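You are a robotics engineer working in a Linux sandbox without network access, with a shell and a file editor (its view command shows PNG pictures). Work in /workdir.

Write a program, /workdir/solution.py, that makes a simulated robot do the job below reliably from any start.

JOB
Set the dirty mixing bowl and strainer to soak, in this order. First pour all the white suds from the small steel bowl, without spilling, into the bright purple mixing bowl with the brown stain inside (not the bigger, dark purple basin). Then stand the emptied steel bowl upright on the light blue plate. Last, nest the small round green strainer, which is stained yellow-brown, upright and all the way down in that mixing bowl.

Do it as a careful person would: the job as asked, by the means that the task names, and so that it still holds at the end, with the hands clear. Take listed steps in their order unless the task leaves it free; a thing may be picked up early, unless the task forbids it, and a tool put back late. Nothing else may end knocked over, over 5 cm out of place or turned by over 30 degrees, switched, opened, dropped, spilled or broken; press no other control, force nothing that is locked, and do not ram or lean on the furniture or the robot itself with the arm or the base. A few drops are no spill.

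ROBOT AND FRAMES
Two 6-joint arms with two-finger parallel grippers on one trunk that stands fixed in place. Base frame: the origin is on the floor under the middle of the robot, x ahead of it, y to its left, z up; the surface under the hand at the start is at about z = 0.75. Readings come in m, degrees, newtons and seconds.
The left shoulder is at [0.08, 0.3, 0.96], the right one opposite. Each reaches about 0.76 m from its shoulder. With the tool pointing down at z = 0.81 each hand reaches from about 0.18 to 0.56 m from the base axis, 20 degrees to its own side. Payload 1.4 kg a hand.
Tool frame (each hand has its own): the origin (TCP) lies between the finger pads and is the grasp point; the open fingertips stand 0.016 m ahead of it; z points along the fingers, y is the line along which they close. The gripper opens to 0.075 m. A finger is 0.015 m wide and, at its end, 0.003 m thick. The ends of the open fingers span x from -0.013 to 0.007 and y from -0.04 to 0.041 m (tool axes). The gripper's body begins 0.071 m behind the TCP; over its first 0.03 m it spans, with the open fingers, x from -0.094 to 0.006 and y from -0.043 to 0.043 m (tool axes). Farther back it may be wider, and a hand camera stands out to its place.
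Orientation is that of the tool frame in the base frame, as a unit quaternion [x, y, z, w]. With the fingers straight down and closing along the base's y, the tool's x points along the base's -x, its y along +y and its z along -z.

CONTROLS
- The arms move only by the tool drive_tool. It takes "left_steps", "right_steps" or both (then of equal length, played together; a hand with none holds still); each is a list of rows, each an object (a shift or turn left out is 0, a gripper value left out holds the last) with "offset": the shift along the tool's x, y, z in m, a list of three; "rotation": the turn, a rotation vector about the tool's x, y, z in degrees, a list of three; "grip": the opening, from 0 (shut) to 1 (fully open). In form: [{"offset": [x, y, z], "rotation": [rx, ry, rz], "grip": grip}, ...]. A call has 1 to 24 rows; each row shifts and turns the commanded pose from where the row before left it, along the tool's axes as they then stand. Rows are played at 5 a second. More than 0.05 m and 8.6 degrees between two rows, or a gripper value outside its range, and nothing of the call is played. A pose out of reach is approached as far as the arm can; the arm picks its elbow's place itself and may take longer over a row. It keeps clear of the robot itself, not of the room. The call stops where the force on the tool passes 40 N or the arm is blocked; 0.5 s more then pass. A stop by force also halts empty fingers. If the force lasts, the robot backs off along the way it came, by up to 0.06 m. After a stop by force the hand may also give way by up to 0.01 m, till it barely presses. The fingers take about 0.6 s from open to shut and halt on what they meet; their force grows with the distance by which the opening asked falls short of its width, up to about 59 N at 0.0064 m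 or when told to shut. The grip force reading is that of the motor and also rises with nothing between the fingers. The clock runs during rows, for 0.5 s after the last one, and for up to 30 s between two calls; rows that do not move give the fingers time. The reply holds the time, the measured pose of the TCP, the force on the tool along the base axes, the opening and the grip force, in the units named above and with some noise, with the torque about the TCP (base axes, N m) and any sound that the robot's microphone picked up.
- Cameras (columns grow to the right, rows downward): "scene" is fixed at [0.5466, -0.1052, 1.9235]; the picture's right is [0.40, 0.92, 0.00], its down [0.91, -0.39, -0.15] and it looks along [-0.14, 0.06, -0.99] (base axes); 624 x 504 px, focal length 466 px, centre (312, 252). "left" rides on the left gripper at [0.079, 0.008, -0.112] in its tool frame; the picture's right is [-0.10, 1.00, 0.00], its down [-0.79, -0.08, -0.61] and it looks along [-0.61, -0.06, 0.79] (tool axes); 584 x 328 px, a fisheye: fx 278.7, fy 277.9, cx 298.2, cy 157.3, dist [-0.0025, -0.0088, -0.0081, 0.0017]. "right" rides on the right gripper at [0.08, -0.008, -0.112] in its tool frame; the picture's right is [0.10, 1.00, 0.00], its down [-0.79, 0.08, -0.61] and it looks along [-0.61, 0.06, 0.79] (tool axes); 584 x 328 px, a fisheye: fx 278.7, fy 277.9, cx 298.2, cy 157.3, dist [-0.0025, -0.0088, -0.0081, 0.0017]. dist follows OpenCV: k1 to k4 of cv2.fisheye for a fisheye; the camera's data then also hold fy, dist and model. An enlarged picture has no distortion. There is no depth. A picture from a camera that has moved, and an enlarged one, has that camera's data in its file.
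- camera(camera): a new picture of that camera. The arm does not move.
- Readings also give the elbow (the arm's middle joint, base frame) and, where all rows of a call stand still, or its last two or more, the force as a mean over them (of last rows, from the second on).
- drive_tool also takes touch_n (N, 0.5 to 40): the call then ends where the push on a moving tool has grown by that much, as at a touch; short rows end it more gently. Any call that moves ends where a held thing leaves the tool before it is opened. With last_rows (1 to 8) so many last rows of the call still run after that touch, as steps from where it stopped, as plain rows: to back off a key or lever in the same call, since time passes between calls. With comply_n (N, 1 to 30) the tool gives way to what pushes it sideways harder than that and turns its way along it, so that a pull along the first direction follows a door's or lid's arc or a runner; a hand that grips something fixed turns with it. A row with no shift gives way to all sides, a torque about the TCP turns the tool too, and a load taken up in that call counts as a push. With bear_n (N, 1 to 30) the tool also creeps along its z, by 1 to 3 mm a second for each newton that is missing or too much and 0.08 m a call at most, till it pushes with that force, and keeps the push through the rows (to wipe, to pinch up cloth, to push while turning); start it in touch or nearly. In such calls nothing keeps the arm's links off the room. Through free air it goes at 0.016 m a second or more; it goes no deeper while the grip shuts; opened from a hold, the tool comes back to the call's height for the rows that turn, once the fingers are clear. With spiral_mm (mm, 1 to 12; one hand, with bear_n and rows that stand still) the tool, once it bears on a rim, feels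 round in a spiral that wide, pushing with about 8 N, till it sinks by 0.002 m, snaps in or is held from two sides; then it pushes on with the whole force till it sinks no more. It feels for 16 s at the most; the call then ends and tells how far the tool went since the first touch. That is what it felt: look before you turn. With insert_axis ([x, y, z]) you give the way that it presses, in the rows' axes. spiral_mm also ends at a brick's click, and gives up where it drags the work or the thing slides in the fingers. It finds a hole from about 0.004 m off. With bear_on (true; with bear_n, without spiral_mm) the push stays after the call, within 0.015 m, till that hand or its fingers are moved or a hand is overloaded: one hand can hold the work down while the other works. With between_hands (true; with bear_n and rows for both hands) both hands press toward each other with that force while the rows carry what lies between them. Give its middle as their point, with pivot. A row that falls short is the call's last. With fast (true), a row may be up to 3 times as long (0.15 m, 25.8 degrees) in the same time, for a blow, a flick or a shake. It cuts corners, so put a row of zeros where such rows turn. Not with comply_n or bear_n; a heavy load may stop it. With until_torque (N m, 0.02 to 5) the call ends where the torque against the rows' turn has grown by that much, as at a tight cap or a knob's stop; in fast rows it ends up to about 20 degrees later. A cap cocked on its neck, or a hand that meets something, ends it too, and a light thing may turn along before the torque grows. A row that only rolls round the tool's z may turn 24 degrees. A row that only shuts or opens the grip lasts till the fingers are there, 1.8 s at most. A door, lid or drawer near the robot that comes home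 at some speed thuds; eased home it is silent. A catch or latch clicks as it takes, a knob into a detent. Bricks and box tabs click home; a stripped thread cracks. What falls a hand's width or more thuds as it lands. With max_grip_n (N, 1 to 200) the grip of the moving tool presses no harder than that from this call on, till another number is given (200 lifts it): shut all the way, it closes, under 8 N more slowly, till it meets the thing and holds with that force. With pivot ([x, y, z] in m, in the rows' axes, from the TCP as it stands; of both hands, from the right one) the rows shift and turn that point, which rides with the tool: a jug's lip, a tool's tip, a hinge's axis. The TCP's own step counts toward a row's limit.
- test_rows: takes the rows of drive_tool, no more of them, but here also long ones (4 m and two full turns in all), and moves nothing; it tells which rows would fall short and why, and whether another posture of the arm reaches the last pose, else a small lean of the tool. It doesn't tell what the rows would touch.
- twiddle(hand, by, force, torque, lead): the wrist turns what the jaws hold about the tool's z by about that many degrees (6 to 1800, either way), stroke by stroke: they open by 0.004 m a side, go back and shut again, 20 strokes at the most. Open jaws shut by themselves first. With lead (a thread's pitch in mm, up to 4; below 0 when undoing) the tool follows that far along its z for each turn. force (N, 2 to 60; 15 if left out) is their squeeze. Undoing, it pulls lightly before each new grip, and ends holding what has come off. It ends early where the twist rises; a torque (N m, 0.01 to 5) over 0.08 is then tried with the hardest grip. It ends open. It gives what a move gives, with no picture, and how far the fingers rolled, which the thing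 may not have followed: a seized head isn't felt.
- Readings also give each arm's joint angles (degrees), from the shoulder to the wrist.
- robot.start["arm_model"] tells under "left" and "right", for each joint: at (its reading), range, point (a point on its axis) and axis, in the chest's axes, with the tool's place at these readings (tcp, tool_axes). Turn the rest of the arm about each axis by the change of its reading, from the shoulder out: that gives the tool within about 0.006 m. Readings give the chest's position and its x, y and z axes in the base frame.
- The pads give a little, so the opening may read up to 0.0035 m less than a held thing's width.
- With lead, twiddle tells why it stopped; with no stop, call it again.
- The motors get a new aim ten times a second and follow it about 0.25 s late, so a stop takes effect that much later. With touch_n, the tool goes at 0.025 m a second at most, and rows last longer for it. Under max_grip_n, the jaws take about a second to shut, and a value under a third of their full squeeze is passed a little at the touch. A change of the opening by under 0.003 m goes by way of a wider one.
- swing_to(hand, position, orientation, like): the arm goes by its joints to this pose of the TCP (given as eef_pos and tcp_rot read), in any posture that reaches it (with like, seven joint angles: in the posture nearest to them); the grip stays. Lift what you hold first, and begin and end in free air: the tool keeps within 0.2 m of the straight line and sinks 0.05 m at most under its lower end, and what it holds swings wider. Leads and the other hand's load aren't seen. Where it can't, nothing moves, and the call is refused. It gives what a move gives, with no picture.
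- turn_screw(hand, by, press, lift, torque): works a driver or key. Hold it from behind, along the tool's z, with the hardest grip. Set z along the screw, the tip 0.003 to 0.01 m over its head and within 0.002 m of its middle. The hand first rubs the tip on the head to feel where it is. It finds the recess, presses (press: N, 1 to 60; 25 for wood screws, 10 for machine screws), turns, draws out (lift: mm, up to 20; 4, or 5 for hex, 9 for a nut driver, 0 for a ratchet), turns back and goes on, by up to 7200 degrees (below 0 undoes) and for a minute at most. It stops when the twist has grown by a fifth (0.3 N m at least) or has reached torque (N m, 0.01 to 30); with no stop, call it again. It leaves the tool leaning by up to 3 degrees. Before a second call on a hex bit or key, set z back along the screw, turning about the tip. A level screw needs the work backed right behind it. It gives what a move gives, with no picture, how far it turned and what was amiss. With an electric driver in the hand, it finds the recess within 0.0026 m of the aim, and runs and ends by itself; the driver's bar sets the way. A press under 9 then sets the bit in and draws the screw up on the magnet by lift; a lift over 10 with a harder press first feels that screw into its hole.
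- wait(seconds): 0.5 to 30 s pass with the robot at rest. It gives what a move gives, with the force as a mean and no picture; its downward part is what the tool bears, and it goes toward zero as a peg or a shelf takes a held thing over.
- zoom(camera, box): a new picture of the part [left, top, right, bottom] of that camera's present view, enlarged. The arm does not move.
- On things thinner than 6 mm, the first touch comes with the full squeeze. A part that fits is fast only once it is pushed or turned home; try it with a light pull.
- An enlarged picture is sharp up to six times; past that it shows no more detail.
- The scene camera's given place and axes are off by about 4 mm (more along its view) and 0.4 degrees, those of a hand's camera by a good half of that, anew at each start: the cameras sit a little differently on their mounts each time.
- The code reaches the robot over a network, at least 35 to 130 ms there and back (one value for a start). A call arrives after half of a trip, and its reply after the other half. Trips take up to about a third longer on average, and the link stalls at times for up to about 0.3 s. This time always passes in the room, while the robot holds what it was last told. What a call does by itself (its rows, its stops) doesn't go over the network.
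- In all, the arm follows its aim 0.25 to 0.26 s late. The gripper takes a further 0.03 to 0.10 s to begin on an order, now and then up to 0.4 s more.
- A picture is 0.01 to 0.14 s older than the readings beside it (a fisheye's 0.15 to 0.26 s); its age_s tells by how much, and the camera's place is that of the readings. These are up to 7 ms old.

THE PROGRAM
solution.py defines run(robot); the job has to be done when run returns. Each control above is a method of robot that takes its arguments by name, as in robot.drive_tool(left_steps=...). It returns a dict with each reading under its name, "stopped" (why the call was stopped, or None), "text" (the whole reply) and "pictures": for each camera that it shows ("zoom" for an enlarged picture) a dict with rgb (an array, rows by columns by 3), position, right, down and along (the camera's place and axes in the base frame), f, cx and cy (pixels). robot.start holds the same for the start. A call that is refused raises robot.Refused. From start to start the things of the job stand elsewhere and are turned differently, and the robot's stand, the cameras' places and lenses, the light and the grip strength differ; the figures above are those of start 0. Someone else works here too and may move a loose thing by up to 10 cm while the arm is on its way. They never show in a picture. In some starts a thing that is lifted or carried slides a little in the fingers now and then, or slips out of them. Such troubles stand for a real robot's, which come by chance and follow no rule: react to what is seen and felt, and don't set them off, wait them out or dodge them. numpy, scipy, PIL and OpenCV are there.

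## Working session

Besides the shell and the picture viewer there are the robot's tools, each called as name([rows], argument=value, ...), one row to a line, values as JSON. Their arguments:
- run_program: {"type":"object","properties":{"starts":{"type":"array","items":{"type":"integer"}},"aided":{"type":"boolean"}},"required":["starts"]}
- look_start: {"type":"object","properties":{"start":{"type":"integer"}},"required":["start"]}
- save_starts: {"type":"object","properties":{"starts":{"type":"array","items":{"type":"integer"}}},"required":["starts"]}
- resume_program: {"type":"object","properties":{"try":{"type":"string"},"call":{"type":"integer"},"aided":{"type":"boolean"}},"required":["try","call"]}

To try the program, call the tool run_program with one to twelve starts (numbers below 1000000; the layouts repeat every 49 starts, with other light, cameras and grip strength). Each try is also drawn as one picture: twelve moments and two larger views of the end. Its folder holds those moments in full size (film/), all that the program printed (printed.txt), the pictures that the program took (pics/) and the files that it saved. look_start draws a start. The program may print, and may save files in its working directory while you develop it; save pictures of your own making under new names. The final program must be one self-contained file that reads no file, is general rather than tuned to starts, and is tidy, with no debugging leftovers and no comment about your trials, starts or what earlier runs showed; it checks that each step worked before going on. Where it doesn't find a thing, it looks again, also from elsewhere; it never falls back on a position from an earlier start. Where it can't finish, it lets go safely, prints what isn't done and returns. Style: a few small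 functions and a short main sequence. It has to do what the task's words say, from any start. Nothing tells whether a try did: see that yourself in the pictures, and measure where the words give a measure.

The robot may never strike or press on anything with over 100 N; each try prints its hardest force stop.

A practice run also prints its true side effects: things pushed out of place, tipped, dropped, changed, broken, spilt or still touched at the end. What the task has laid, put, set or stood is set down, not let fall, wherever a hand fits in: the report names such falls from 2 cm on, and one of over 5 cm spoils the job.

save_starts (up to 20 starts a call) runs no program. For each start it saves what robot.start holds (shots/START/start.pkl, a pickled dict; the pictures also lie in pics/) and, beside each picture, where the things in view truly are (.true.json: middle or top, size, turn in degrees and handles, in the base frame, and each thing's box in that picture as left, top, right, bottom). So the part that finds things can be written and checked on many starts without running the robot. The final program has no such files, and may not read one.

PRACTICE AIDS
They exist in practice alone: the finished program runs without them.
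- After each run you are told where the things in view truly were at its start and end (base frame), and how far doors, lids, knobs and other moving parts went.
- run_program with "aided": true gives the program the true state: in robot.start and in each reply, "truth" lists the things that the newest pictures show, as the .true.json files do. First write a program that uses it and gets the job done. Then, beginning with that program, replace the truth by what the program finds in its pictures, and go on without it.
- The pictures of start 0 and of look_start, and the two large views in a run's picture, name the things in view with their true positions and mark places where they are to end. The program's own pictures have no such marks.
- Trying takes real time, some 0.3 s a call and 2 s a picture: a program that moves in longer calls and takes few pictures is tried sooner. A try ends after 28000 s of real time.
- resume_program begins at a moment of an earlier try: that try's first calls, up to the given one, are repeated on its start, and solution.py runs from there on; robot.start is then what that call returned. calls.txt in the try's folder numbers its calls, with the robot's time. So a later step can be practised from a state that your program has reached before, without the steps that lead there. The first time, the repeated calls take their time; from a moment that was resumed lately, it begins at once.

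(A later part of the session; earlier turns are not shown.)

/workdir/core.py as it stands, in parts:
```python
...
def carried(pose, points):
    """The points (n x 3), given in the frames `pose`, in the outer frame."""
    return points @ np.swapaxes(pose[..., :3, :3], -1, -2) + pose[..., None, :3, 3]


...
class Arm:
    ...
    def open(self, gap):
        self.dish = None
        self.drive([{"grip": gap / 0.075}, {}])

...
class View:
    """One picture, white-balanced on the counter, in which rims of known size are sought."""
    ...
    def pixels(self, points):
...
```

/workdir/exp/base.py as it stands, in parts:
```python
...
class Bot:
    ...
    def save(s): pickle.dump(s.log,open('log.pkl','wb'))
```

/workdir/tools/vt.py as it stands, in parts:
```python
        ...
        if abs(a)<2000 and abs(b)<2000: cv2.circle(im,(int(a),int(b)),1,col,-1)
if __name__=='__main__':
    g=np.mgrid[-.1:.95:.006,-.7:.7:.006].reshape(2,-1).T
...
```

View /workdir/runs/008_start0/film.png

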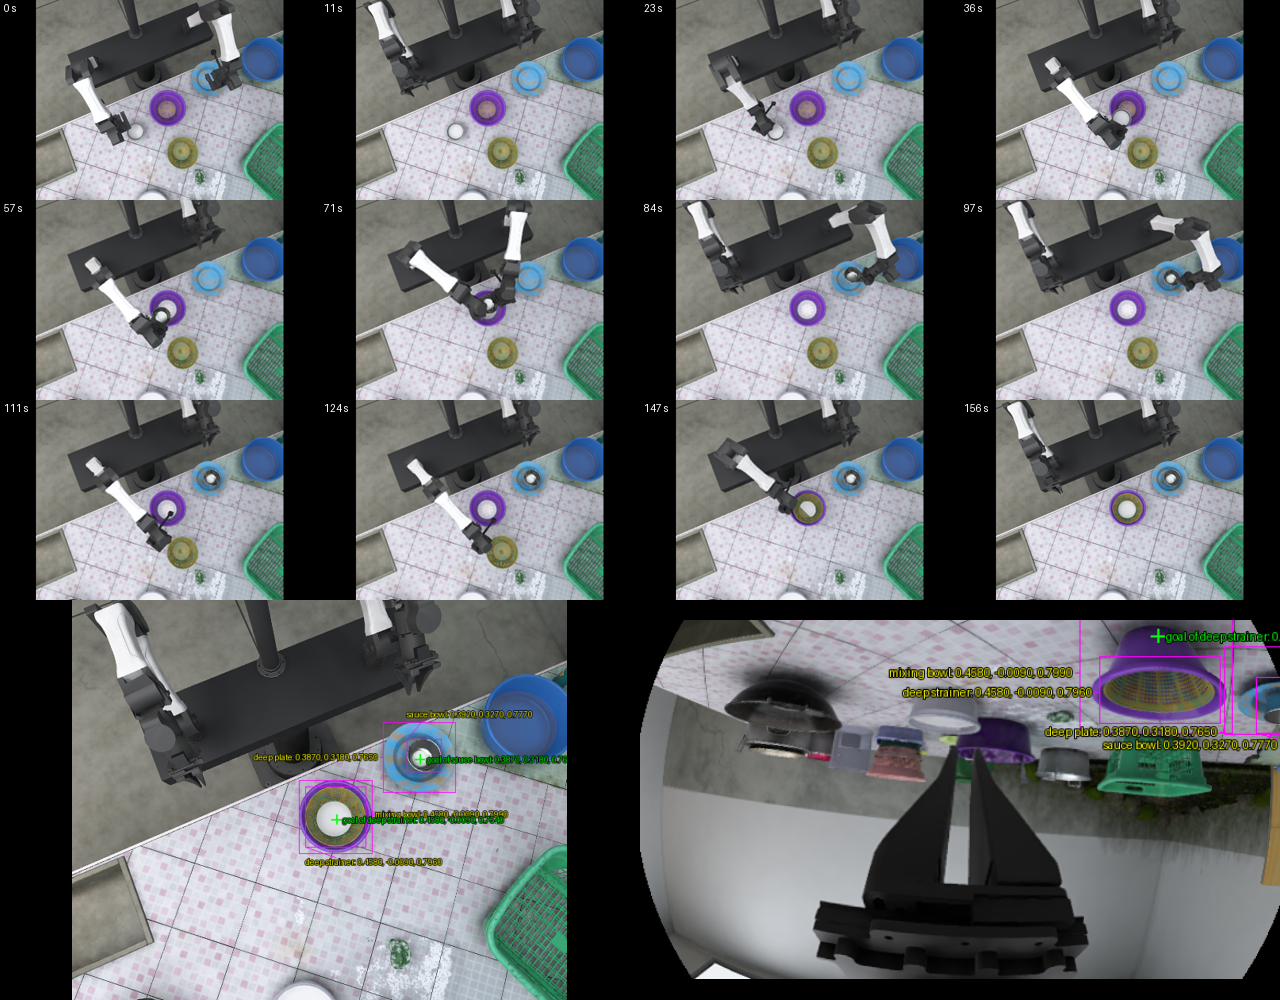

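```bash
cd /workdir; cat runs/008_start0/trace.txt | cut -c1-230
```

```text
  0    0.0     note/search steel bowl 0.57 [ 0.506 -0.248]
  0    0.0     note/search mixing bowl 0.97 [ 0.455 -0.016]
  0    0.0     note/search plate 0.58 [0.381 0.309]
  0    0.0     note/search strainer 0.94 [ 0.723 -0.038]
  1    3.1 rise l n=7 p=[0.393 0.301 0.934] q=[ 0 25 84 72  0  0] g=0.075 F=1 steel=[0.506, -0.24, 0.773]/0 mix=[0.459, -0.01, 0.799]/0 plate=[0.387, 0.318, 0.765]/0 str=[0.726, -0.035, 0.792]/0 
  2    5.0 rise r n=7 p=[ 0.395 -0.299  0.93 ] q=[ 0 25 86 70  0  0] g=0.075 F=2 
  3    8.0 pour_suds/survey/park l n=12 p=[0.257 0.299 1.01 ] q=[ -1 -56 139  46   1  -1] g=0.075 F=3 
  4   10.7 pour_suds/survey/park r n=11 p=[ 0.258 -0.301  1.007] q=[ -1 -56 140  45   1   0] g=0.075 F=4 
  5   10.7     pour_suds/survey/note/search steel bowl 0.71 [ 0.506 -0.248]
  5   10.7     pour_suds/survey/note/search mixing bowl 0.97 [ 0.455 -0.016]
  5   10.7     pour_suds/survey/note/search plate 0.68 [0.381 0.31 ]
  5   10.7     pour_suds/survey/note/search strainer 0.95 [ 0.723 -0.039]
  6   13.1 pour_suds/take/open r n=2 p=[ 0.258 -0.301  1.006] q=[  0 -56 140  45   0   0] g=0.0451 F=3 
  7   16.1 pour_suds/take r n=12 p=[ 0.436 -0.264  0.857] q=[  8  10 128  11 -18  58] g=0.0451 F=3 
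  8   16.1     pour_suds/take/check_unmoved/note/search steel bowl 0.68 [ 0.506 -0.248]
  8   16.1     pour_suds/take/check_unmoved/note/search mixing bowl 0.97 [ 0.455 -0.016]
  8   16.1     pour_suds/take/check_unmoved/note/search plate 0.67 [0.381 0.31 ]
  8   16.1     pour_suds/take/check_unmoved/note/search strainer 0.94 [ 0.723 -0.039]
  9   16.1     #3 sight steel bowl 0.86 d=[1. 9. 3.] dn=[-1. -1.] n=[-1. -1.] tcp r=73 z=59
 10   19.6 pour_suds/take/pinch/move r n=8 p=[ 0.457 -0.261  0.822] q=[  8  18 129   0 -18  58] g=0.0451 F=1 
 11   20.8 pour_suds/take/pinch/move r n=3 p=[ 0.453 -0.26   0.817] q=[  8  18 130  -1 -18  58] g=0.0451 F=3 
 12   20.8     #4 sight steel bowl 0.80 d=[-2.  0. -1.] dn=[1. 0.] n=[-1. -1.] tcp r=56 z=19
 13   22.7 pour_suds/take/pinch/move r n=6 p=[ 0.464 -0.268  0.786] q=[  6  25 128  -5 -17  57] g=0.0451 F=3 
 14   23.8 pour_suds/take/pinch/move r n=3 p=[ 0.471 -0.269  0.789] q=[  6  26 127  -5 -17  57] g=0.0451 F=2 
 15   23.8     #5 sight steel bowl 0.81 d=[ 1. -2. -1.] dn=[-0. -0.] n=[-1. -1.] tcp r=45 z=-7
 16   25.3 pour_suds/take/pinch/shut r n=2 p=[ 0.471 -0.269  0.789] q=[  6  26 127  -5 -17  57] g=0.0053 F=3 steel=[0.505, -0.24, 0.774]/1 
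 17   27.1 pour_suds/take/rise r n=6 p=[ 0.46  -0.27   0.808] q=[  6  22 126   3 -17  56] g=0.0053 F=4 steel=[0.493, -0.241, 0.79]/3 
 18   27.1     #6 check_hold steel bowl 0.71 d=[ 2. -0. -2.] dn=[ 0. -1.] n=[ 1. -0.] tcp r=45 z=-8
 19   30.0 pour_suds/take/rise r n=11 p=[ 0.458 -0.271  0.902] q=[  6  10 116  25 -17  56] g=0.0053 F=4 steel=[0.491, -0.242, 0.883]/3 
 20   30.0     #7 check_hold steel bowl 0.70 d=[-4.  3. -2.] dn=[ 1. -1.] n=[1. 0.] tcp r=49 z=-5
 21   35.6 pour_suds r n=24 p=[ 0.533 -0.104  0.935] q=[ 16  43  59  54  24 -17] g=0.0053 F=7 steel=[0.506, -0.073, 0.916]/4 
 22   35.6     pour_suds/check_unmoved/note/search mixing bowl 0.81 [ 0.455 -0.016]
 22   35.6     pour_suds/check_unmoved/note/search plate 0.67 [0.381 0.31 ]
 22   35.6     pour_suds/check_unmoved/note/search strainer 0.94 [ 0.723 -0.039]
 23   35.6     #9 check_hold steel bowl 0.62 d=[-1.  2. -1.] dn=[ 0. -0.] n=[-2.  1.] tcp r=51 z=-4
 24   42.2 pour_suds r n=24 p=[ 0.509 -0.078  0.949] q=[ 34  31  78  38 -17 -22] g=0.0048 F=6 steel=[0.495, -0.067, 0.9]/45 
 25   43.9 pour_suds r n=6 p=[ 0.505 -0.072  0.955] q=[ 37  30  81  35 -24 -23] g=0.0045 F=5 steel=[0.495, -0.065, 0.904]/51 
 26   43.9     #10 check_hold steel bowl 0.69 d=[-0. -2. -5.] dn=[ 0. -0.] n=[-28.  32.] tcp r=51 z=1
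 27   49.3 pour_suds r n=23 p=[ 0.453 -0.012  0.98 ] q=[ 57  38 100 -25 -75 -66] g=0.0045 F=3 steel=[0.476, -0.034, 0.936]/104 
 29   51.8     #11 check_hold steel bowl 0.71 d=[ 4. -1.  1.] dn=[-0.  1.] n=[-36.  43.] tcp r=47 z=-0
 30   56.5 pour_suds r n=20 p=[ 0.524 -0.1    0.92 ] q=[ 17  43  61  53  25 -17] g=0.0045 F=6 steel=[0.494, -0.067, 0.897]/4 
 31   56.5     stand_on_plate/survey/note/search mixing bowl 0.80 [ 0.455 -0.016]
 31   56.5     stand_on_plate/survey/note/search plate 0.67 [0.381 0.31 ]
 31   56.5     stand_on_plate/survey/note/search strainer 0.94 [ 0.723 -0.039]
 32   60.1 stand_on_plate/hand_over r n=10 p=[ 0.451 -0.05   0.961] q=[30 21 88 38  0 32] g=0.0045 F=5 steel=[0.451, -0.008, 0.937]/4 
 33   60.1     #13 check_hold steel bowl 0.76 d=[-4.  1. -1.] dn=[0. 0.] n=[ 2. -0.] tcp r=51 z=1
 34   61.5 stand_on_plate/hand_over/open l n=2 p=[0.256 0.299 1.01 ] q=[  0 -56 139  46   0   0] g=0.04 F=2 
 35   64.6 stand_on_plate/hand_over l n=13 p=[0.414 0.071 1.01 ] q=[-30  10  91  45   2 -34] g=0.04 F=8 steel=[0.45, -0.008, 0.937]/4 
 36   64.6     #14 sight steel bowl 0.74 d=[ 0.  2. -8.] dn=[-2.  3.] n=[5. 2.] tcp r=81 z=56
 37   66.9 stand_on_plate/hand_over/pinch/move l n=8 p=[0.436 0.056 0.973] q=[-29  17  90  40  -1 -34] g=0.04 F=4 
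 38   68.1 stand_on_plate/hand_over/pinch/move l n=3 p=[0.44  0.056 0.975] q=[-29  17  90  39  -2 -34] g=0.04 F=1 
 39   69.2 stand_on_plate/hand_over/pinch/move l n=3 p=[0.439 0.057 0.969] q=[-29  17  91  38  -2 -34] g=0.04 F=3 
 40   69.2     #15 sight steel bowl 0.67 d=[-0.  0.  1.] dn=[0. 0.] n=[5. 2.] tcp r=58 z=16
 41   71.2 stand_on_plate/hand_over/pinch/move l n=6 p=[0.45  0.049 0.941] q=[-29  22  91  35  -2 -35] g=0.04 F=4 
 42   72.3 stand_on_plate/hand_over/pinch/move l n=3 p=[0.456 0.047 0.943] q=[-29  23  90  35  -1 -34] g=0.04 F=5 
 43   72.3     #16 sight steel bowl 0.65 d=[-2. -1.  2.] dn=[-0.  1.] n=[6. 2.] tcp r=45 z=-11
 44   73.8 stand_on_plate/hand_over/pinch/shut l n=2 p=[0.457 0.044 0.944] q=[-29  23  90  34  -2 -34] g=0.0025 F=2 
 45   75.0 stand_on_plate/hand_over/open r n=2 p=[ 0.452 -0.044  0.964] q=[30 21 88 37  0 32] g=0.0305 F=4 steel=[0.45, -0.008, 0.936]/4 
 46   77.3 stand_on_plate/hand_over r n=9 p=[ 0.417 -0.066  1.019] q=[30 12 86 48  0 32] g=0.0305 F=2 
 47   80.5 stand_on_plate/hand_over/park r n=13 p=[ 0.256 -0.3    1.008] q=[  0 -56 140  46   0   1] g=0.0305 F=3 steel=[0.45, -0.008, 0.936]/5 
 48   80.5     #17 check_hold steel bowl 0.75 d=[-3. -2. -3.] dn=[ 2. -0.] n=[5. 4.] tcp r=50 z=-5
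 49   84.0 stand_on_plate/set_down l n=14 p=[0.426 0.338 0.864] q=[ 15  32  92  61 -34  74] g=0.002 F=1 steel=[0.392, 0.314, 0.844]/9 
 50   84.0     stand_on_plate/set_down/check_unmoved/note/search mixing bowl 0.97 [ 0.455 -0.016]
 50   84.0     stand_on_plate/set_down/check_unmoved/note/search plate 0.62 [0.381 0.309]
 50   84.0     stand_on_plate/set_down/check_unmoved/note/search strainer 0.95 [ 0.723 -0.039]
 51   84.0     #19 check_hold steel bowl 0.73 d=[-0. -4. -3.] dn=[-1.  5.] n=[-4.  2.] tcp r=50 z=-3
 51   84.0     #19 sight plate 0.35 d=[-2.  8.  1.] dn=[ 5. -1.] n=[ 5. -1.] tcp r=46 z=86
 52   87.6 stand_on_plate/set_down/move l n=8 p=[0.425 0.34  0.823] q=[ 13  45  82  69 -29  77] g=0.002 F=4 steel=[0.386, 0.321, 0.806]/1 
 53   88.7 stand_on_plate/set_down/move l n=3 p=[0.427 0.342 0.823] q=[ 13  45  81  69 -28  76] g=0.002 F=1 steel=[0.387, 0.324, 0.805]/2 
 54   88.7     #20 check_hold steel bowl 0.77 d=[-1. -1. -1.] dn=[ 0. -0.] n=[ 6. -2.] tcp r=52 z=-2
 54   88.7     #20 sight plate 0.30 d=[ 4. -1.  3.] dn=[1. 0.] n=[ 6. -1.] tcp r=48 z=43
 55   90.4 stand_on_plate/set_down/move l n=4 p=[0.429 0.342 0.812] q=[ 13  47  79  70 -28  77] g=0.002 F=4 steel=[0.39, 0.324, 0.795]/2 
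 56   91.6 stand_on_plate/set_down/move l n=3 p=[0.432 0.342 0.81 ] q=[ 13  48  79  69 -28  77] g=0.002 F=1 steel=[0.392, 0.324, 0.792]/2 
 57   91.6     #21 check_hold steel bowl 0.77 d=[-0. -1. -1.] dn=[0. 0.] n=[ 6. -1.] tcp r=52 z=-1
 57   91.6     #21 sight plate 0.31 d=[ 1. -0.  0.] dn=[-0.  1.] n=[ 6. -0.] tcp r=52 z=30
 58   93.3 stand_on_plate/set_down/move l n=4 p=[0.432 0.343 0.799] q=[ 13  49  79  68 -28  79] g=0.002 F=1 steel=[0.393, 0.326, 0.782]/1 
 59   94.4 stand_on_plate/set_down/open l n=2 p=[0.432 0.342 0.8  ] q=[ 13  49  79  69 -28  79] g=0.0249 F=2 steel=[0.392, 0.327, 0.777]/0 
 60   97.2 stand_on_plate/set_down l n=11 p=[0.434 0.357 0.835] q=[ 15  50  70  79 -28  81] g=0.0249 F=2 
 61   97.2     #22 sight plate 0.48 d=[-3.  4.  1.] dn=[-0. -1.] n=[ 6. -1.] tcp r=62 z=54
 61   97.2     #22 sight steel bowl 0.92 d=[ 4.  7. -2.] dn=[-1.  2.] n=[5. 1.] tcp r=54 z=36
 61   97.2 ## seated [0.004 0.007 0.018] [-0.653  1.684]
 62   99.7 stand_on_plate/set_down/rise l n=8 p=[0.412 0.345 0.886] q=[ 14  39  76  83 -28  81] g=0.0249 F=5 
 63  103.6 nest_strainer/survey/park l n=17 p=[0.255 0.298 1.01 ] q=[  0 -55 138  47  -1   0] g=0.0249 F=3 
 64  103.6     nest_strainer/survey/note/search steel bowl 0.83 [0.385 0.324]
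 64  103.6     nest_strainer/survey/note/search mixing bowl 0.97 [ 0.455 -0.016]
 64  103.6     nest_strainer/survey/note/search plate 0.67 [0.381 0.31 ]
 64  103.6     nest_strainer/survey/note/search strainer 0.95 [ 0.723 -0.039]
 65  106.1 nest_strainer/take/open r n=2 p=[ 0.256 -0.3    1.008] q=[  0 -56 140  46   0   1] g=0.0454 F=2 
 66  110.7 nest_strainer/take r n=20 p=[ 0.614 -0.084  0.907] q=[20 47 64 36 -9 81] g=0.0454 F=7 
 67  110.7     nest_strainer/take/check_unmoved/note/search steel bowl 0.83 [0.385 0.322]
 67  110.7     nest_strainer/take/check_unmoved/note/search mixing bowl 0.86 [ 0.455 -0.016]
 67  110.7     nest_strainer/take/check_unmoved/note/search plate 0.67 [0.381 0.309]
 67  110.7     nest_strainer/take/check_unmoved/note/search strainer 0.94 [ 0.723 -0.039]
 68  110.7     #25 sight strainer 0.66 d=[5. 5. 7.] dn=[-1. -3.] n=[-1. -3.] tcp r=122 z=71
 69  114.4 nest_strainer/take/pinch/move r n=8 p=[ 0.635 -0.075  0.867] q=[19 53 62 29 -8 82] g=0.0454 F=1 
 70  115.5 nest_strainer/take/pinch/move r n=3 p=[ 0.634 -0.077  0.861] q=[19 53 64 27 -7 82] g=0.0454 F=1 
 71  116.7 nest_strainer/take/pinch/move r n=3 p=[ 0.633 -0.079  0.86 ] q=[19 53 64 28 -7 82] g=0.0454 F=5 
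 72  116.7     #26 sight strainer 0.63 d=[-0. -3.  0.] dn=[-0.  0.] n=[-2. -2.] tcp r=103 z=24
 73  118.7 nest_strainer/take/pinch/move r n=6 p=[ 0.654 -0.077  0.845] q=[18 59 57 28 -7 82] g=0.0454 F=8 
 74  120.0 nest_strainer/take/pinch/move r n=4 p=[ 0.654 -0.078  0.838] q=[18 60 56 27 -7 81] g=0.0454 F=3 
 75  121.2 nest_strainer/take/pinch/move r n=3 p=[ 0.654 -0.078  0.833] q=[18 60 56 28 -7 81] g=0.0454 F=5 
 76  121.2     #27 sight strainer 0.61 d=[ 0. -1. -1.] dn=[ 0. -0.] n=[-2. -3.] tcp r=85 z=-3
 77  122.6 nest_strainer/take/pinch/shut r n=2 p=[ 0.654 -0.078  0.832] q=[19 61 56 27 -7 81] g=0.0025 F=2 str=[0.727, -0.033, 0.804]/10 
 78  124.3 nest_strainer/take/rise r n=6 p=[ 0.65  -0.08   0.846] q=[18 60 52 34 -7 81] g=0.0025 F=4 str=[0.721, -0.035, 0.813]/8 
 79  124.3     #28 check_hold strainer 0.60 d=[ 2. -2. -2.] dn=[ 0. -1.] n=[-9. -6.] tcp r=83 z=0
 80  127.4 nest_strainer/take/rise r n=11 p=[ 0.623 -0.069  0.937] q=[21 52 47 48 -8 82] g=0.0025 F=4 str=[0.696, -0.026, 0.904]/7 
 81  127.4     #29 check_hold strainer 0.59 d=[ 0. -0.  1.] dn=[-0.  0.] n=[-8. -5.] tcp r=83 z=-1
 82  130.4 nest_strainer/set_down r n=11 p=[ 0.404 -0.077  0.981] q=[30  9 98 47 -8 74] g=0.0025 F=4 str=[0.457, -0.019, 0.937]/2 
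 83  130.4     nest_strainer/set_down/check_unmoved/note/search steel bowl 0.82 [0.386 0.323]
 83  130.4     nest_strainer/set_down/check_unmoved/note/search mixing bowl 0.54 [ 0.454 -0.015]
 83  130.4     nest_strainer/set_down/check_unmoved/note/search plate 0.68 [0.381 0.31 ]
 84  130.4     #31 check_hold strainer 0.59 d=[ 1.  1. -0.] dn=[0. 0.] n=[-1. -0.] tcp r=82 z=-0
 84  130.4     #31 sight mixing bowl 0.23 d=[11. 10. -3.] dn=[-1. -1.] n=[-1. -1.] tcp r=91 z=140
 85  135.1 nest_strainer/set_down/move r n=13 p=[ 0.412 -0.068  0.917] q=[ 30  13 108  32  -6  73] g=0.0025 F=1 str=[0.463, -0.007, 0.875]/1 
 86  136.5 nest_strainer/set_down/move r n=4 p=[ 0.411 -0.069  0.908] q=[ 30  14 109  31  -6  73] g=0.0025 F=2 str=[0.461, -0.007, 0.865]/1 
 87  136.5     #32 check_hold strainer 0.64 d=[-0. -0.  0.] dn=[-0. -0.] n=[-1. -1.] tcp r=82 z=-1
 87  136.5     #32 sight mixing bowl 0.24 d=[ 4. -7. -7.] dn=[-2.  2.] n=[-2.  1.] tcp r=81 z=74
 88  139.5 nest_strainer/set_down/move r n=10 p=[ 0.416 -0.071  0.859] q=[ 30  19 115  20  -7  72] g=0.002 F=2 str=[0.466, -0.009, 0.814]/2 
 89  140.7 nest_strainer/set_down/move r n=3 p=[ 0.414 -0.073  0.855] q=[ 30  19 115  19  -8  72] g=0.002 F=1 str=[0.465, -0.012, 0.809]/3 
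 90  140.7     #33 check_hold strainer 0.66 d=[-0. -1. -2.] dn=[-0.  1.] n=[-1.  0.] tcp r=82 z=0
 90  140.7     #33 sight mixing bowl 0.37 d=[-8.  3. 13.] dn=[-0. -3.] n=[-2. -2.] tcp r=80 z=10
 91  142.3 nest_strainer/set_down/move r n=3 p=[ 0.41  -0.073  0.848] q=[ 30  18 120  14  -7  73] g=0.002 F=4 mix=[0.459, -0.011, 0.799]/0 str=[0.462, -0.012, 0.805]/2 
 92  143.5 nest_strainer/set_down/move r n=3 p=[ 0.407 -0.073  0.85 ] q=[ 30  18 120  15  -7  74] g=0.002 F=2 str=[0.461, -0.013, 0.806]/1 
 93  143.5     #34 check_hold strainer 0.67 d=[-1.  0. -1.] dn=[0. 0.] n=[-2. -2.] tcp r=83 z=2
 93  143.5     #34 sight mixing bowl 0.39 d=[-2.  2.  1.] dn=[-0.  0.] n=[-2. -2.] tcp r=85 z=4
 94  145.1 nest_strainer/set_down/move r n=3 p=[ 0.406 -0.069  0.849] q=[ 31  18 120  13  -8  74] g=0.002 F=1 str=[0.46, -0.008, 0.807]/2 
 95  146.2 nest_strainer/set_down/move r n=3 p=[ 0.406 -0.068  0.848] q=[ 31  18 121  13  -8  74] g=0.002 F=2 str=[0.46, -0.008, 0.806]/2 
 96  147.4 nest_strainer/set_down/open r n=2 p=[ 0.408 -0.067  0.849] q=[ 31  18 121  12  -8  74] g=0.0081 F=1 mix=[0.459, -0.009, 0.799]/0 str=[0.46, -0.008, 0.801]/3 
 97  150.1 nest_strainer/set_down r n=11 p=[ 0.387 -0.074  0.886] q=[ 32  10 120  21  -8  75] g=0.0081 F=3 mix=[0.458, -0.009, 0.799]/0 str=[0.458, -0.009, 0.796]/0 
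 98  150.1     #35 sight mixing bowl 0.60 d=[-1.  1.  0.] dn=[ 1. -0.] n=[-2. -2.] tcp r=98 z=41
 98  150.1     #35 sight strainer 0.70 d=[ 1. -2. -5.] dn=[ 1. -1.] n=[-0. -3.] tcp r=98 z=47
 98  150.1 ## seated [ 0.001 -0.002 -0.007] [ 1.207 -0.572]
 99  152.6 nest_strainer/set_down/rise r n=7 p=[ 0.387 -0.074  0.936] q=[ 32   6 113  33  -8  75] g=0.0081 F=3 
100  155.8 survey/park r n=13 p=[ 0.259 -0.297  1.011] q=[  1 -56 139  45  -1   1] g=0.0081 F=2 
101  155.8     survey/note/search steel bowl 0.82 [0.385 0.322]
101  155.8     survey/note/search mixing bowl 0.97 [ 0.454 -0.015]
101  155.8     survey/note/search plate 0.67 [0.381 0.31 ]
101  155.8     survey/note/search strainer 0.99 [ 0.454 -0.015]
```

run_program(starts=[1,2,3,4,5,6,7,9,10,11,12,41], aided=true)

```text
start 1: the program ran to its end; ended at 159 s after 103 calls; force stops 0; side effects: none; picture: runs/009_start1/film.png
truly, at the start (base frame, m): sauce bowl middle [0.472, -0.248, 0.773], turned 25.0 degrees; mixing bowl middle [0.449, -0.028, 0.799], turned -10.0 degrees; deep plate middle [0.438, 0.346, 0.765], turned -25.0 degrees; deep strainer middle [0.68, 0.08, 0.792], turned -90.0 degrees; purple bowl top [0.449, -0.028, 0.754], turned -10.0 degrees; rinsing basin middle [0.425, 0.655, 0.803], turned -90.0 degrees
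truly, at the end (base frame, m): sauce bowl middle [0.454, 0.35, 0.777], turned 32.0 degrees; mixing bowl middle [0.45, -0.025, 0.799], turned -5.0 degrees; deep plate middle [0.443, 0.349, 0.765], turned -27.0 degrees; deep strainer middle [0.45, -0.024, 0.796], turned -140.0 degrees; purple bowl top [0.45, -0.025, 0.754], turned -5.0 degrees
[102] seated [0.001 0.007 0.025] [ 1.258 -3.304]
[154] seated [ 0.002  0.001 -0.006] [1.4   0.074]

start 2: the program ran to its end; ended at 157 s after 101 calls; force stops 0; side effects: none; picture: runs/009_start2/film.png
truly, at the start (base frame, m): sauce bowl middle [0.461, -0.277, 0.773], turned 66.0 degrees; mixing bowl middle [0.484, -0.034, 0.799], turned 91.0 degrees; deep plate middle [0.496, 0.279, 0.765], turned -109.0 degrees; deep strainer middle [0.722, -0.001, 0.792], turned 71.0 degrees; purple bowl top [0.484, -0.034, 0.754], turned 91.0 degrees; rinsing basin middle [0.425, 0.655, 0.803], turned -90.0 degrees
truly, at the end (base frame, m): sauce bowl middle [0.513, 0.294, 0.777], turned 107.0 degrees; mixing bowl middle [0.482, -0.026, 0.799], turned 92.0 degrees; deep plate middle [0.517, 0.298, 0.765], turned -119.0 degrees; deep strainer middle [0.481, -0.026, 0.796], turned 48.0 degrees; purple bowl top [0.482, -0.026, 0.754], turned 92.0 degrees; rinsing basin middle [0.425, 0.655, 0.803], turned -90.0 degrees
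[105] seated [0.004 0.024 0.014] [3.945 1.836]
[152] seated [-0.003  0.003 -0.003] [ 2.071 -2.189]

start 3: the program ran to its end; ended at 172 s after 101 calls; force stops 0; side effects: none; picture: runs/009_start3/film.png
truly, at the start (base frame, m): sauce bowl middle [0.433, -0.281, 0.773], turned -154.0 degrees; mixing bowl middle [0.446, -0.07, 0.799], turned -92.0 degrees; deep plate middle [0.409, 0.237, 0.765], turned 22.0 degrees; deep strainer middle [0.716, -0.029, 0.792], turned -53.0 degrees; purple bowl top [0.446, -0.07, 0.754], turned -92.0 degrees; rinsing basin middle [0.425, 0.605, 0.803], turned -90.0 degrees
truly, at the end (base frame, m): sauce bowl middle [0.418, 0.238, 0.777], turned -161.0 degrees; mixing bowl middle [0.443, -0.067, 0.799], turned -94.0 degrees; deep plate middle [0.409, 0.237, 0.765], turned 22.0 degrees; deep strainer middle [0.442, -0.066, 0.797], turned -104.0 degrees; purple bowl top [0.443, -0.067, 0.754], turned -94.0 degrees; rinsing basin middle [0.425, 0.605, 0.803], turned -90.0 degrees
[98] seated [0.003 0.005 0.022] [-3.15  2.14]
[111] nest_strainer: the strainer has been moved
[166] seated [ 0.003  0.    -0.006] [ 1.662 -1.358]

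start 4: the program ran to its end; ended at 158 s after 100 calls; force stops 0; side effects: none; picture: runs/009_start4/film.png
truly, at the start (base frame, m): sauce bowl middle [0.406, -0.268, 0.773], turned -111.0 degrees; mixing bowl middle [0.452, -0.036, 0.799], turned 168.0 degrees; deep plate middle [0.393, 0.319, 0.765], turned -171.0 degrees; deep strainer middle [0.7, 0.0, 0.792], turned -95.0 degrees; purple bowl top [0.452, -0.036, 0.754], turned 168.0 degrees; rinsing basin middle [0.425, 0.655, 0.803], turned -90.0 degrees
truly, at the end (base frame, m): sauce bowl middle [0.39, 0.319, 0.777], turned -86.0 degrees; mixing bowl middle [0.453, -0.032, 0.799], turned 173.0 degrees; deep plate middle [0.393, 0.319, 0.765], turned -171.0 degrees; deep strainer middle [0.452, -0.032, 0.797], turned -130.0 degrees; purple bowl top [0.453, -0.032, 0.754], turned 173.0 degrees
[100] seated [-0.002 -0.     0.021] [0.315 0.072]
[152] seated [ 0.001  0.    -0.005] [ 1.472 -2.068]

start 5: the program ran to its end; ended at 161 s after 101 calls; force stops 0; side effects: none; picture: runs/009_start5/film.png
truly, at the start (base frame, m): sauce bowl middle [0.425, -0.187, 0.773], turned -59.0 degrees; mixing bowl middle [0.457, 0.008, 0.799], turned -91.0 degrees; deep plate middle [0.447, 0.275, 0.765], turned 4.0 degrees; deep strainer middle [0.754, 0.014, 0.792], turned -145.0 degrees; purple bowl top [0.457, 0.008, 0.754], turned -91.0 degrees; rinsing basin middle [0.475, 0.705, 0.803], turned -90.0 degrees
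truly, at the end (base frame, m): sauce bowl middle [0.448, 0.281, 0.777], turned -47.0 degrees; mixing bowl middle [0.455, 0.01, 0.799], turned -90.0 degrees; deep plate middle [0.447, 0.275, 0.765], turned 4.0 degrees; deep strainer middle [0.455, 0.011, 0.796], turned -178.0 degrees; purple bowl top [0.455, 0.01, 0.754], turned -90.0 degrees
[100] seated [-0.001  0.006  0.02 ] [-0.833  0.38 ]
[155] seated [ 0.001  0.001 -0.007] [ 1.255 -0.145]

start 6: the program ran to its end; ended at 159 s after 101 calls; force stops 0; side effects: none; picture: runs/009_start6/film.png
truly, at the start (base frame, m): sauce bowl middle [0.509, -0.235, 0.773], turned -22.0 degrees; mixing bowl middle [0.408, 0.034, 0.799], turned -86.0 degrees; deep plate middle [0.457, 0.345, 0.765], turned 75.0 degrees; deep strainer middle [0.736, 0.05, 0.792], turned 32.0 degrees; purple bowl top [0.408, 0.034, 0.754], turned -86.0 degrees; rinsing basin middle [0.425, 0.705, 0.803], turned -90.0 degrees
truly, at the end (base frame, m): sauce bowl middle [0.456, 0.345, 0.777], turned 4.0 degrees; mixing bowl middle [0.409, 0.035, 0.799], turned -86.0 degrees; deep plate middle [0.457, 0.345, 0.765], turned 75.0 degrees; deep strainer middle [0.409, 0.035, 0.797], turned -12.0 degrees; purple bowl top [0.409, 0.035, 0.754], turned -86.0 degrees
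[103] seated [-0.002 -0.     0.02 ] [-0.236  0.395]
[154] seated [ 0.002  0.001 -0.006] [ 1.949 -1.073]

start 7: the program ran to its end; ended at 160 s after 100 calls; force stops 0; side effects: none; picture: runs/009_start7/film.png
truly, at the start (base frame, m): sauce bowl middle [0.567, -0.281, 0.773], turned 156.0 degrees; mixing bowl middle [0.45, -0.004, 0.799], turned 175.0 degrees; deep plate middle [0.541, 0.258, 0.765], turned -89.0 degrees; deep strainer middle [0.761, -0.013, 0.792], turned 107.0 degrees; purple bowl top [0.45, -0.004, 0.754], turned 175.0 degrees; rinsing basin middle [0.475, 0.605, 0.803], turned -90.0 degrees
truly, at the end (base frame, m): sauce bowl middle [0.558, 0.262, 0.777], turned -171.0 degrees; mixing bowl middle [0.446, -0.011, 0.799], turned 175.0 degrees; deep plate middle [0.545, 0.261, 0.765], turned -91.0 degrees; deep strainer middle [0.445, -0.011, 0.796], turned 130.0 degrees; purple bowl top [0.446, -0.011, 0.754], turned 175.0 degrees; rinsing basin middle [0.475, 0.605, 0.803], turned -90.0 degrees
[105] seated [0.004 0.011 0.034] [4.201 0.452]
[154] seated [-0.001 -0.002 -0.005] [2.641 0.429]

start 9: the program ran to its end; ended at 152 s after 97 calls; force stops 0; side effects: none; picture: runs/009_start9/film.png
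truly, at the start (base frame, m): sauce bowl middle [0.412, -0.285, 0.773], turned 82.0 degrees; mixing bowl middle [0.446, -0.035, 0.799], turned -18.0 degrees; deep plate middle [0.538, 0.279, 0.765], turned 96.0 degrees; deep strainer middle [0.736, -0.006, 0.792], turned -92.0 degrees; purple bowl top [0.446, -0.035, 0.754], turned -18.0 degrees; rinsing basin middle [0.475, 0.705, 0.803], turned -90.0 degrees
truly, at the end (base frame, m): sauce bowl middle [0.539, 0.283, 0.777], turned 130.0 degrees; mixing bowl middle [0.445, -0.031, 0.799], turned -16.0 degrees; deep plate middle [0.538, 0.279, 0.765], turned 96.0 degrees; deep strainer middle [0.445, -0.031, 0.797], turned -137.0 degrees; purple bowl top [0.445, -0.031, 0.754], turned -16.0 degrees
[97] seated [0.    0.004 0.021] [0.268 0.015]
[147] seated [ 0.002  0.    -0.006] [ 1.45  -1.388]

start 10: the program ran to its end; ended at 162 s after 103 calls; force stops 0; side effects: none; picture: runs/009_start10/film.png
truly, at the start (base frame, m): sauce bowl middle [0.46, -0.186, 0.773], turned 163.0 degrees; mixing bowl middle [0.51, 0.001, 0.799], turned -89.0 degrees; deep plate middle [0.482, 0.346, 0.765], turned -66.0 degrees; deep strainer middle [0.758, 0.05, 0.792], turned -100.0 degrees; purple bowl top [0.51, 0.001, 0.754], turned -89.0 degrees; rinsing basin middle [0.475, 0.655, 0.803], turned -90.0 degrees
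truly, at the end (base frame, m): sauce bowl middle [0.483, 0.353, 0.777], turned -168.0 degrees; mixing bowl middle [0.509, 0.001, 0.799], turned -90.0 degrees; deep plate middle [0.482, 0.346, 0.765], turned -66.0 degrees; deep strainer middle [0.509, 0.001, 0.796], turned -130.0 degrees; purple bowl top [0.509, 0.001, 0.754], turned -90.0 degrees
[100] seated [0.    0.007 0.021] [-0.207 -0.431]
[156] seated [ 0.     0.001 -0.006] [1.436 0.272]

start 11: the program ran to its end; ended at 177 s after 112 calls; force stops 0; side effects: none; picture: runs/009_start11/film.png
truly, at the start (base frame, m): sauce bowl middle [0.433, -0.392, 0.773], turned 27.0 degrees; mixing bowl middle [0.452, -0.025, 0.799], turned -94.0 degrees; deep plate middle [0.422, 0.3, 0.765], turned -15.0 degrees; deep strainer middle [0.69, -0.017, 0.792], turned -90.0 degrees; purple bowl top [0.452, -0.025, 0.754], turned -94.0 degrees; rinsing basin middle [0.425, 0.605, 0.803], turned -90.0 degrees
truly, at the end (base frame, m): sauce bowl middle [0.423, 0.312, 0.777], turned 81.0 degrees; mixing bowl middle [0.446, -0.031, 0.799], turned -94.0 degrees; deep plate middle [0.422, 0.3, 0.765], turned -15.0 degrees; deep strainer middle [0.446, -0.031, 0.796], turned -74.0 degrees; purple bowl top [0.446, -0.031, 0.754], turned -94.0 degrees; rinsing basin middle [0.425, 0.605, 0.803], turned -90.0 degrees
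[103] seated [0.    0.012 0.021] [-0.532 -0.224]
[115] nest_strainer: the strainer has been moved
[172] seated [-0.002  0.001 -0.004] [2.255 1.399]

start 12: the program ran to its end; ended at 139 s after 85 calls; force stops 0; side effects: none; picture: runs/009_start12/film.png
truly, at the start (base frame, m): sauce bowl middle [0.418, -0.144, 0.773], turned -80.0 degrees; mixing bowl middle [0.53, 0.04, 0.799], turned -90.0 degrees; deep plate middle [0.568, 0.35, 0.765], turned -88.0 degrees; deep strainer middle [0.777, 0.037, 0.792], turned -124.0 degrees; purple bowl top [0.53, 0.04, 0.754], turned -90.0 degrees; rinsing basin middle [0.475, 0.705, 0.803], turned -90.0 degrees
truly, at the end (base frame, m): sauce bowl middle [0.559, 0.359, 0.777], turned -120.0 degrees; mixing bowl middle [0.528, 0.042, 0.799], turned -89.0 degrees; deep plate middle [0.568, 0.35, 0.765], turned -88.0 degrees; deep strainer middle [0.528, 0.041, 0.796], turned -110.0 degrees; purple bowl top [0.528, 0.042, 0.754], turned -89.0 degrees
[81] seated [-0.008  0.01   0.021] [-0.085  1.191]
[132] seated [-0.     0.    -0.007] [1.102 0.754]

start 41: the program crashed; ended at 8 s after 10 calls; force stops 0; side effects: none; picture: runs/009_start41/film.png
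truly, at the start (base frame, m): sauce bowl middle [0.135, -0.476, 0.774], turned -122.0 degrees; mixing bowl middle [0.292, -0.292, 0.799], turned 144.0 degrees; deep plate middle [0.522, -0.088, 0.765], turned -33.0 degrees; deep strainer middle [0.573, -0.389, 0.792], turned -135.0 degrees; purple bowl top [0.292, -0.292, 0.754], turned 144.0 degrees
truly, at the end (base frame, m): sauce bowl middle [0.135, -0.476, 0.774], turned -122.0 degrees; mixing bowl middle [0.292, -0.292, 0.799], turned 144.0 degrees; deep plate middle [0.522, -0.088, 0.765], turned -33.0 degrees; deep strainer middle [0.573, -0.389, 0.792], turned -135.0 degrees; purple bowl top [0.292, -0.292, 0.754], turned 144.0 degrees
[7] pour_suds: the right hand does not see the steel bowl where it should be
Traceback (most recent call last):
  File "solution.py", line 671, in run
    step(bench)
    ~~~~^^^^^^^
  File "solution.py", line 620, in pour_suds
    arm = take(bench, STEEL, rate, may_tip=False)
  File "solution.py", line 565, in take
    pinch(bench, arm, dish, pose, grasp, hold)
    ~~~~~^^^^^^^^^^^^^^^^^^^^^^^^^^^^^^^^^^^^^
  File "solution.py", line 533, in pinch
    pose, spread = bench.sight(arm, bench.view(arm.hand), dish, pose, spread, 0.42), NEXT_SIGHT
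                   ~~~~~~~~~~~^^^^^^^^^^^^^^^^^^^^^^^^^^^^^^^^^^^^^^^^^^^^^^^^^^^^^
  File "solution.py", line 514, in sight
    raise Mishap(f"the {arm.hand} hand does not see the {dish.name} where it should be")
<run_path>.Mishap: the right hand does not see the steel bowl where it should be

During handling of the above exception, another exception occurred:

Traceback (most recent call last):
  File "solution.py", line 730, in run
    try: _run(_Robot(robot))
         ~~~~^^^^^^^^^^^^^^^
  File "solution.py", line 675, in run
    back_off(bench)
    ~~~~~~~~^^^^^^^
  File "solution.py", line 658, in back_off
    arm.open(max(arm.gap, 0.02))
    ~~~~~~~~^^^^^^^^^^^^^^^^^^^^
  File "solution.py", line 202, in open
    self.drive([{"grip": gap / 0.075}, {}])
    ~~~~~~~~~~^^^^^^^^^^^^^^^^^^^^^^^^^^^^^
  File "solution.py", line 181, in drive
    reply = self.robot.drive_tool(**{f"{self.hand}_steps": rows[first:first + 24]})
  File "solution.py", line 702, in _call
    r = getattr(s.r, name)(**k); _S['n'] += 1; _S['t'] = r.get('clock', _S['t']); o = ''
Refused: 1.0026666666666668 is not a number from 0 to 1
```

```bash
cd /workdir; grep -n "stand_on_plate/set_down\|#.* sight plate\|check_hold steel" runs/009_start2/trace.txt | grep -v search | cut -c1-220 | tail -28; echo; cat runs/009_start41/trace.txt | cut -c1-220
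```

```text
28: 18   27.0     #6 check_hold steel bowl 0.74 d=[-3.  2. -0.] dn=[ 2. -3.] n=[-3.  1.] tcp r=50 z=-7
30: 20   29.9     #7 check_hold steel bowl 0.72 d=[ 1.  4. -0.] dn=[ 0. -1.] n=[-3.  2.] tcp r=50 z=-7
36: 24   37.0     #9 check_hold steel bowl 0.66 d=[-1. -2. -0.] dn=[ 0. -1.] n=[-3.  0.] tcp r=51 z=-7
39: 27   45.2     #10 check_hold steel bowl 0.68 d=[ 4. -3.  2.] dn=[1. 0.] n=[-22.  36.] tcp r=46 z=-8
42: 30   53.1     #11 check_hold steel bowl 0.71 d=[ 0.  1. -1.] dn=[-0.  0.] n=[-29.  48.] tcp r=46 z=-7
48: 34   61.0     #13 check_hold steel bowl 0.73 d=[-4.  1. -1.] dn=[-0. -3.] n=[-1.  0.] tcp r=50 z=-6
67: 52   85.5     #17 check_hold steel bowl 0.72 d=[ -0. -10.  -3.] dn=[ 1. -0.] n=[2. 9.] tcp r=49 z=-5
68: 53   89.2 stand_on_plate/set_down l n=14 p=[0.516 0.334 0.863] q=[ 13  43  75  52 -34  44] g=0.0049 F=6 steel=[0.489, 0.294, 0.847]/3 
72: 55   89.2     #19 check_hold steel bowl 0.79 d=[-2.  2.  1.] dn=[1. 0.] n=[0. 0.] tcp r=51 z=-5
73: 55   89.2     #19 sight plate 0.29 d=[ 4. -9. -1.] dn=[0. 4.] n=[0. 4.] tcp r=52 z=86
74: 56   93.0 stand_on_plate/set_down/move l n=9 p=[0.533 0.326 0.822] q=[ 12  50  72  48 -37  44] g=0.0049 F=5 steel=[0.506, 0.287, 0.809]/2 
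75: 57   94.2 stand_on_plate/set_down/move l n=3 p=[0.535 0.323 0.822] q=[ 12  50  72  47 -38  43] g=0.0049 F=3 steel=[0.508, 0.284, 0.808]/2 
76: 58   94.2     #20 check_hold steel bowl 0.78 d=[-1.  0.  0.] dn=[ 0. -0.] n=[0. 4.] tcp r=52 z=-6
77: 58   94.2     #20 sight plate 0.31 d=[  6.  -4. -18.] dn=[-7. -2.] n=[-7.  2.] tcp r=57 z=58
78: 59   96.5 stand_on_plate/set_down/move l n=7 p=[0.535 0.315 0.796] q=[ 12  47  87  29 -38  40] g=0.0049 F=5 steel=[0.511, 0.276, 0.779]/4 
79: 60   97.6 stand_on_plate/set_down/move l n=3 p=[0.536 0.315 0.795] q=[ 12  46  87  27 -38  40] g=0.0049 F=8 steel=[0.511, 0.275, 0.779]/5 
80: 61   97.6     #21 check_hold steel bowl 0.73 d=[-1. -5. -1.] dn=[1. 0.] n=[-6.  4.] tcp r=53 z=-4
81: 61   97.6     #21 sight plate 0.26 d=[  6.   2. -11.] dn=[-3. -6.] n=[-10.  -4.] tcp r=51 z=36
82: 62   99.5 stand_on_plate/set_down/move l n=5 p=[0.541 0.308 0.795] q=[  9  45  88  26 -34  45] g=0.0057 F=13 steel=[0.512, 0.271, 0.779]/4 
83: 63  101.1 stand_on_plate/set_down/move l n=5 p=[0.544 0.309 0.791] q=[  9  46  89  25 -33  46] g=0.007 F=19 steel=[0.514, 0.27, 0.778]/2 plate=[0.497, 0.278, 0.765]/0 
84: 64  102.2 stand_on_plate/set_down/open l n=2 p=[0.568 0.32  0.778] q=[  8  47  89  16 -28  49] g=0.0251 F=9 steel=[0.538, 0.29, 0.778]/1 plate=[0.517, 0.298, 0.765]/0 
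85: 65  105.0 stand_on_plate/set_down l n=11 p=[0.539 0.334 0.788] q=[  9  43  93  21 -27  51] g=0.0251 F=4 steel=[0.516, 0.295, 0.777]/0 
86: 66  105.0     #22 sight plate 0.11 d=[-12.  -2.  -0.] dn=[ 1. -0.] n=[-9. -5.] tcp r=75 z=27
89: 67  107.3 stand_on_plate/set_down/rise l n=7 p=[0.535 0.334 0.833] q=[  9  38  90  31 -27  51] g=0.0251 F=4 steel=[0.513, 0.294, 0.777]/0 

  0    0.0     note/search steel bowl 0.68 [ 0.139 -0.471]
  0    0.0     note/search mixing bowl 0.67 [ 0.299 -0.289]
  0    0.0     note/search plate 0.64 [ 0.531 -0.085]
  0    0.0     note/search strainer 0.89 [ 0.581 -0.389]
  1    1.7 rise l n=7 p=[0.246 0.313 0.876] q=[  0 -51 164  27   1  15] g=0.0752 F=1 steel=[0.135, -0.476, 0.774]/2 mix=[0.292, -0.292, 0.799]/0 plate=[0.522, -0.088, 0.765]/0 str=[0.573, -0.389, 0.792]/0 
  2    2.5 rise r n=7 p=[ 0.24  -0.313  0.873] q=[ -1 -52 164  29   0 -15] g=0.0752 F=1 
  3    3.2 pour_suds/survey/park l n=9 p=[0.246 0.313 0.876] q=[  0 -51 164  27   1  15] g=0.0752 F=1 
  4    4.0 pour_suds/survey/park r n=9 p=[ 0.24  -0.313  0.873] q=[ -1 -52 164  29   0 -15] g=0.0752 F=2 
  5    4.0     pour_suds/survey/note/search steel bowl 0.68 [ 0.139 -0.472]
  5    4.0     pour_suds/survey/note/search mixing bowl 0.67 [ 0.299 -0.289]
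  5    4.0     pour_suds/survey/note/search plate 0.64 [ 0.531 -0.085]
  5    4.0     pour_suds/survey/note/search strainer 0.88 [ 0.581 -0.389]
  6    6.2 pour_suds/take/open r n=2 p=[ 0.24  -0.313  0.873] q=[  0 -52 164  29   0 -15] g=0.0448 F=1 
  7    6.9 pour_suds/take r n=17 p=[ 0.24  -0.313  0.873] q=[  0 -52 164  29   0 -15] g=0.0448 F=1 
  8    6.9     pour_suds/take/check_unmoved/note/search steel bowl 0.68 [ 0.139 -0.472]
  8    6.9     pour_suds/take/check_unmoved/note/search mixing bowl 0.73 [ 0.299 -0.289]
  8    6.9     pour_suds/take/check_unmoved/note/search plate 0.65 [ 0.531 -0.086]
  8    6.9     pour_suds/take/check_unmoved/note/search strainer 0.88 [ 0.581 -0.389]
  9    6.9     #3 sight steel bowl 0.00 d=[-0. -0.  0.] dn=[0. 0.] n=[0. 0.] tcp r=188 z=76
  9    6.9 ## pour_suds: the right hand does not see the steel bowl where it should be
```

```bash
cd /workdir; cat > tools/ov.py <<'EOF'
"""ov.py run out idx... : overlay of logged fits (guess yellow, fit red)"""
import sys, pickle, numpy as np, cv2
sys.path.insert(0, '/workdir')
import core as c
from PIL import Image
D = {d.name: d for d in (c.STEEL, c.MIXING, c.PLATE, c.STRAINER)}
def draw(e, label=''):
    v = c.View(e['pic']); im = np.ascontiguousarray(e['pic']['rgb'].copy())
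    for f in e['fits']:
        for P, col in ((f['guess'], (255, 255, 0)), (f['pose'], (255, 0, 0))):
            u, w = v.pixels(c.carried(P, c.RING * D[f['dish']].radius))
            for a, b in zip(u, w):
                if abs(a) < 2000 and abs(b) < 2000: cv2.circle(im, (int(a), int(b)), 1, col, -1)
    cv2.putText(im, label + ' ' + ' '.join(f"{f['dish'][:5]} {f['match']:.2f}" for f in e['fits']), (4, 14), 0, 0.5, (0, 255, 0), 1)
    return im
def sheet(ims, out, cols=2):
    H = max(i.shape[0] for i in ims); W = max(i.shape[1] for i in ims)
    rows = -(-len(ims) // cols); S = np.zeros((rows * H, cols * W, 3), np.uint8)
    for k, i in enumerate(ims): S[k // cols * H:k // cols * H + i.shape[0], k % cols * W:k % cols * W + i.shape[1]] = i
    Image.fromarray(S).save(out)
if __name__ == '__main__':
    ims = []
    for a in sys.argv[2:]:
        if not a.isdigit(): run = a; L = pickle.load(open(f'/workdir/runs/{run}/log.pkl', 'rb'))
        else: ims.append(draw(L[int(a)], f'{run} #{a}'))
    sheet(ims, f'/workdir/view/{sys.argv[1]}.png', 2 if len(ims) < 7 else 3)
EOF
python3 tools/ov.py a 009_start2 19 20 21 22 009_start41 2 3
```

```text
(no output)
```

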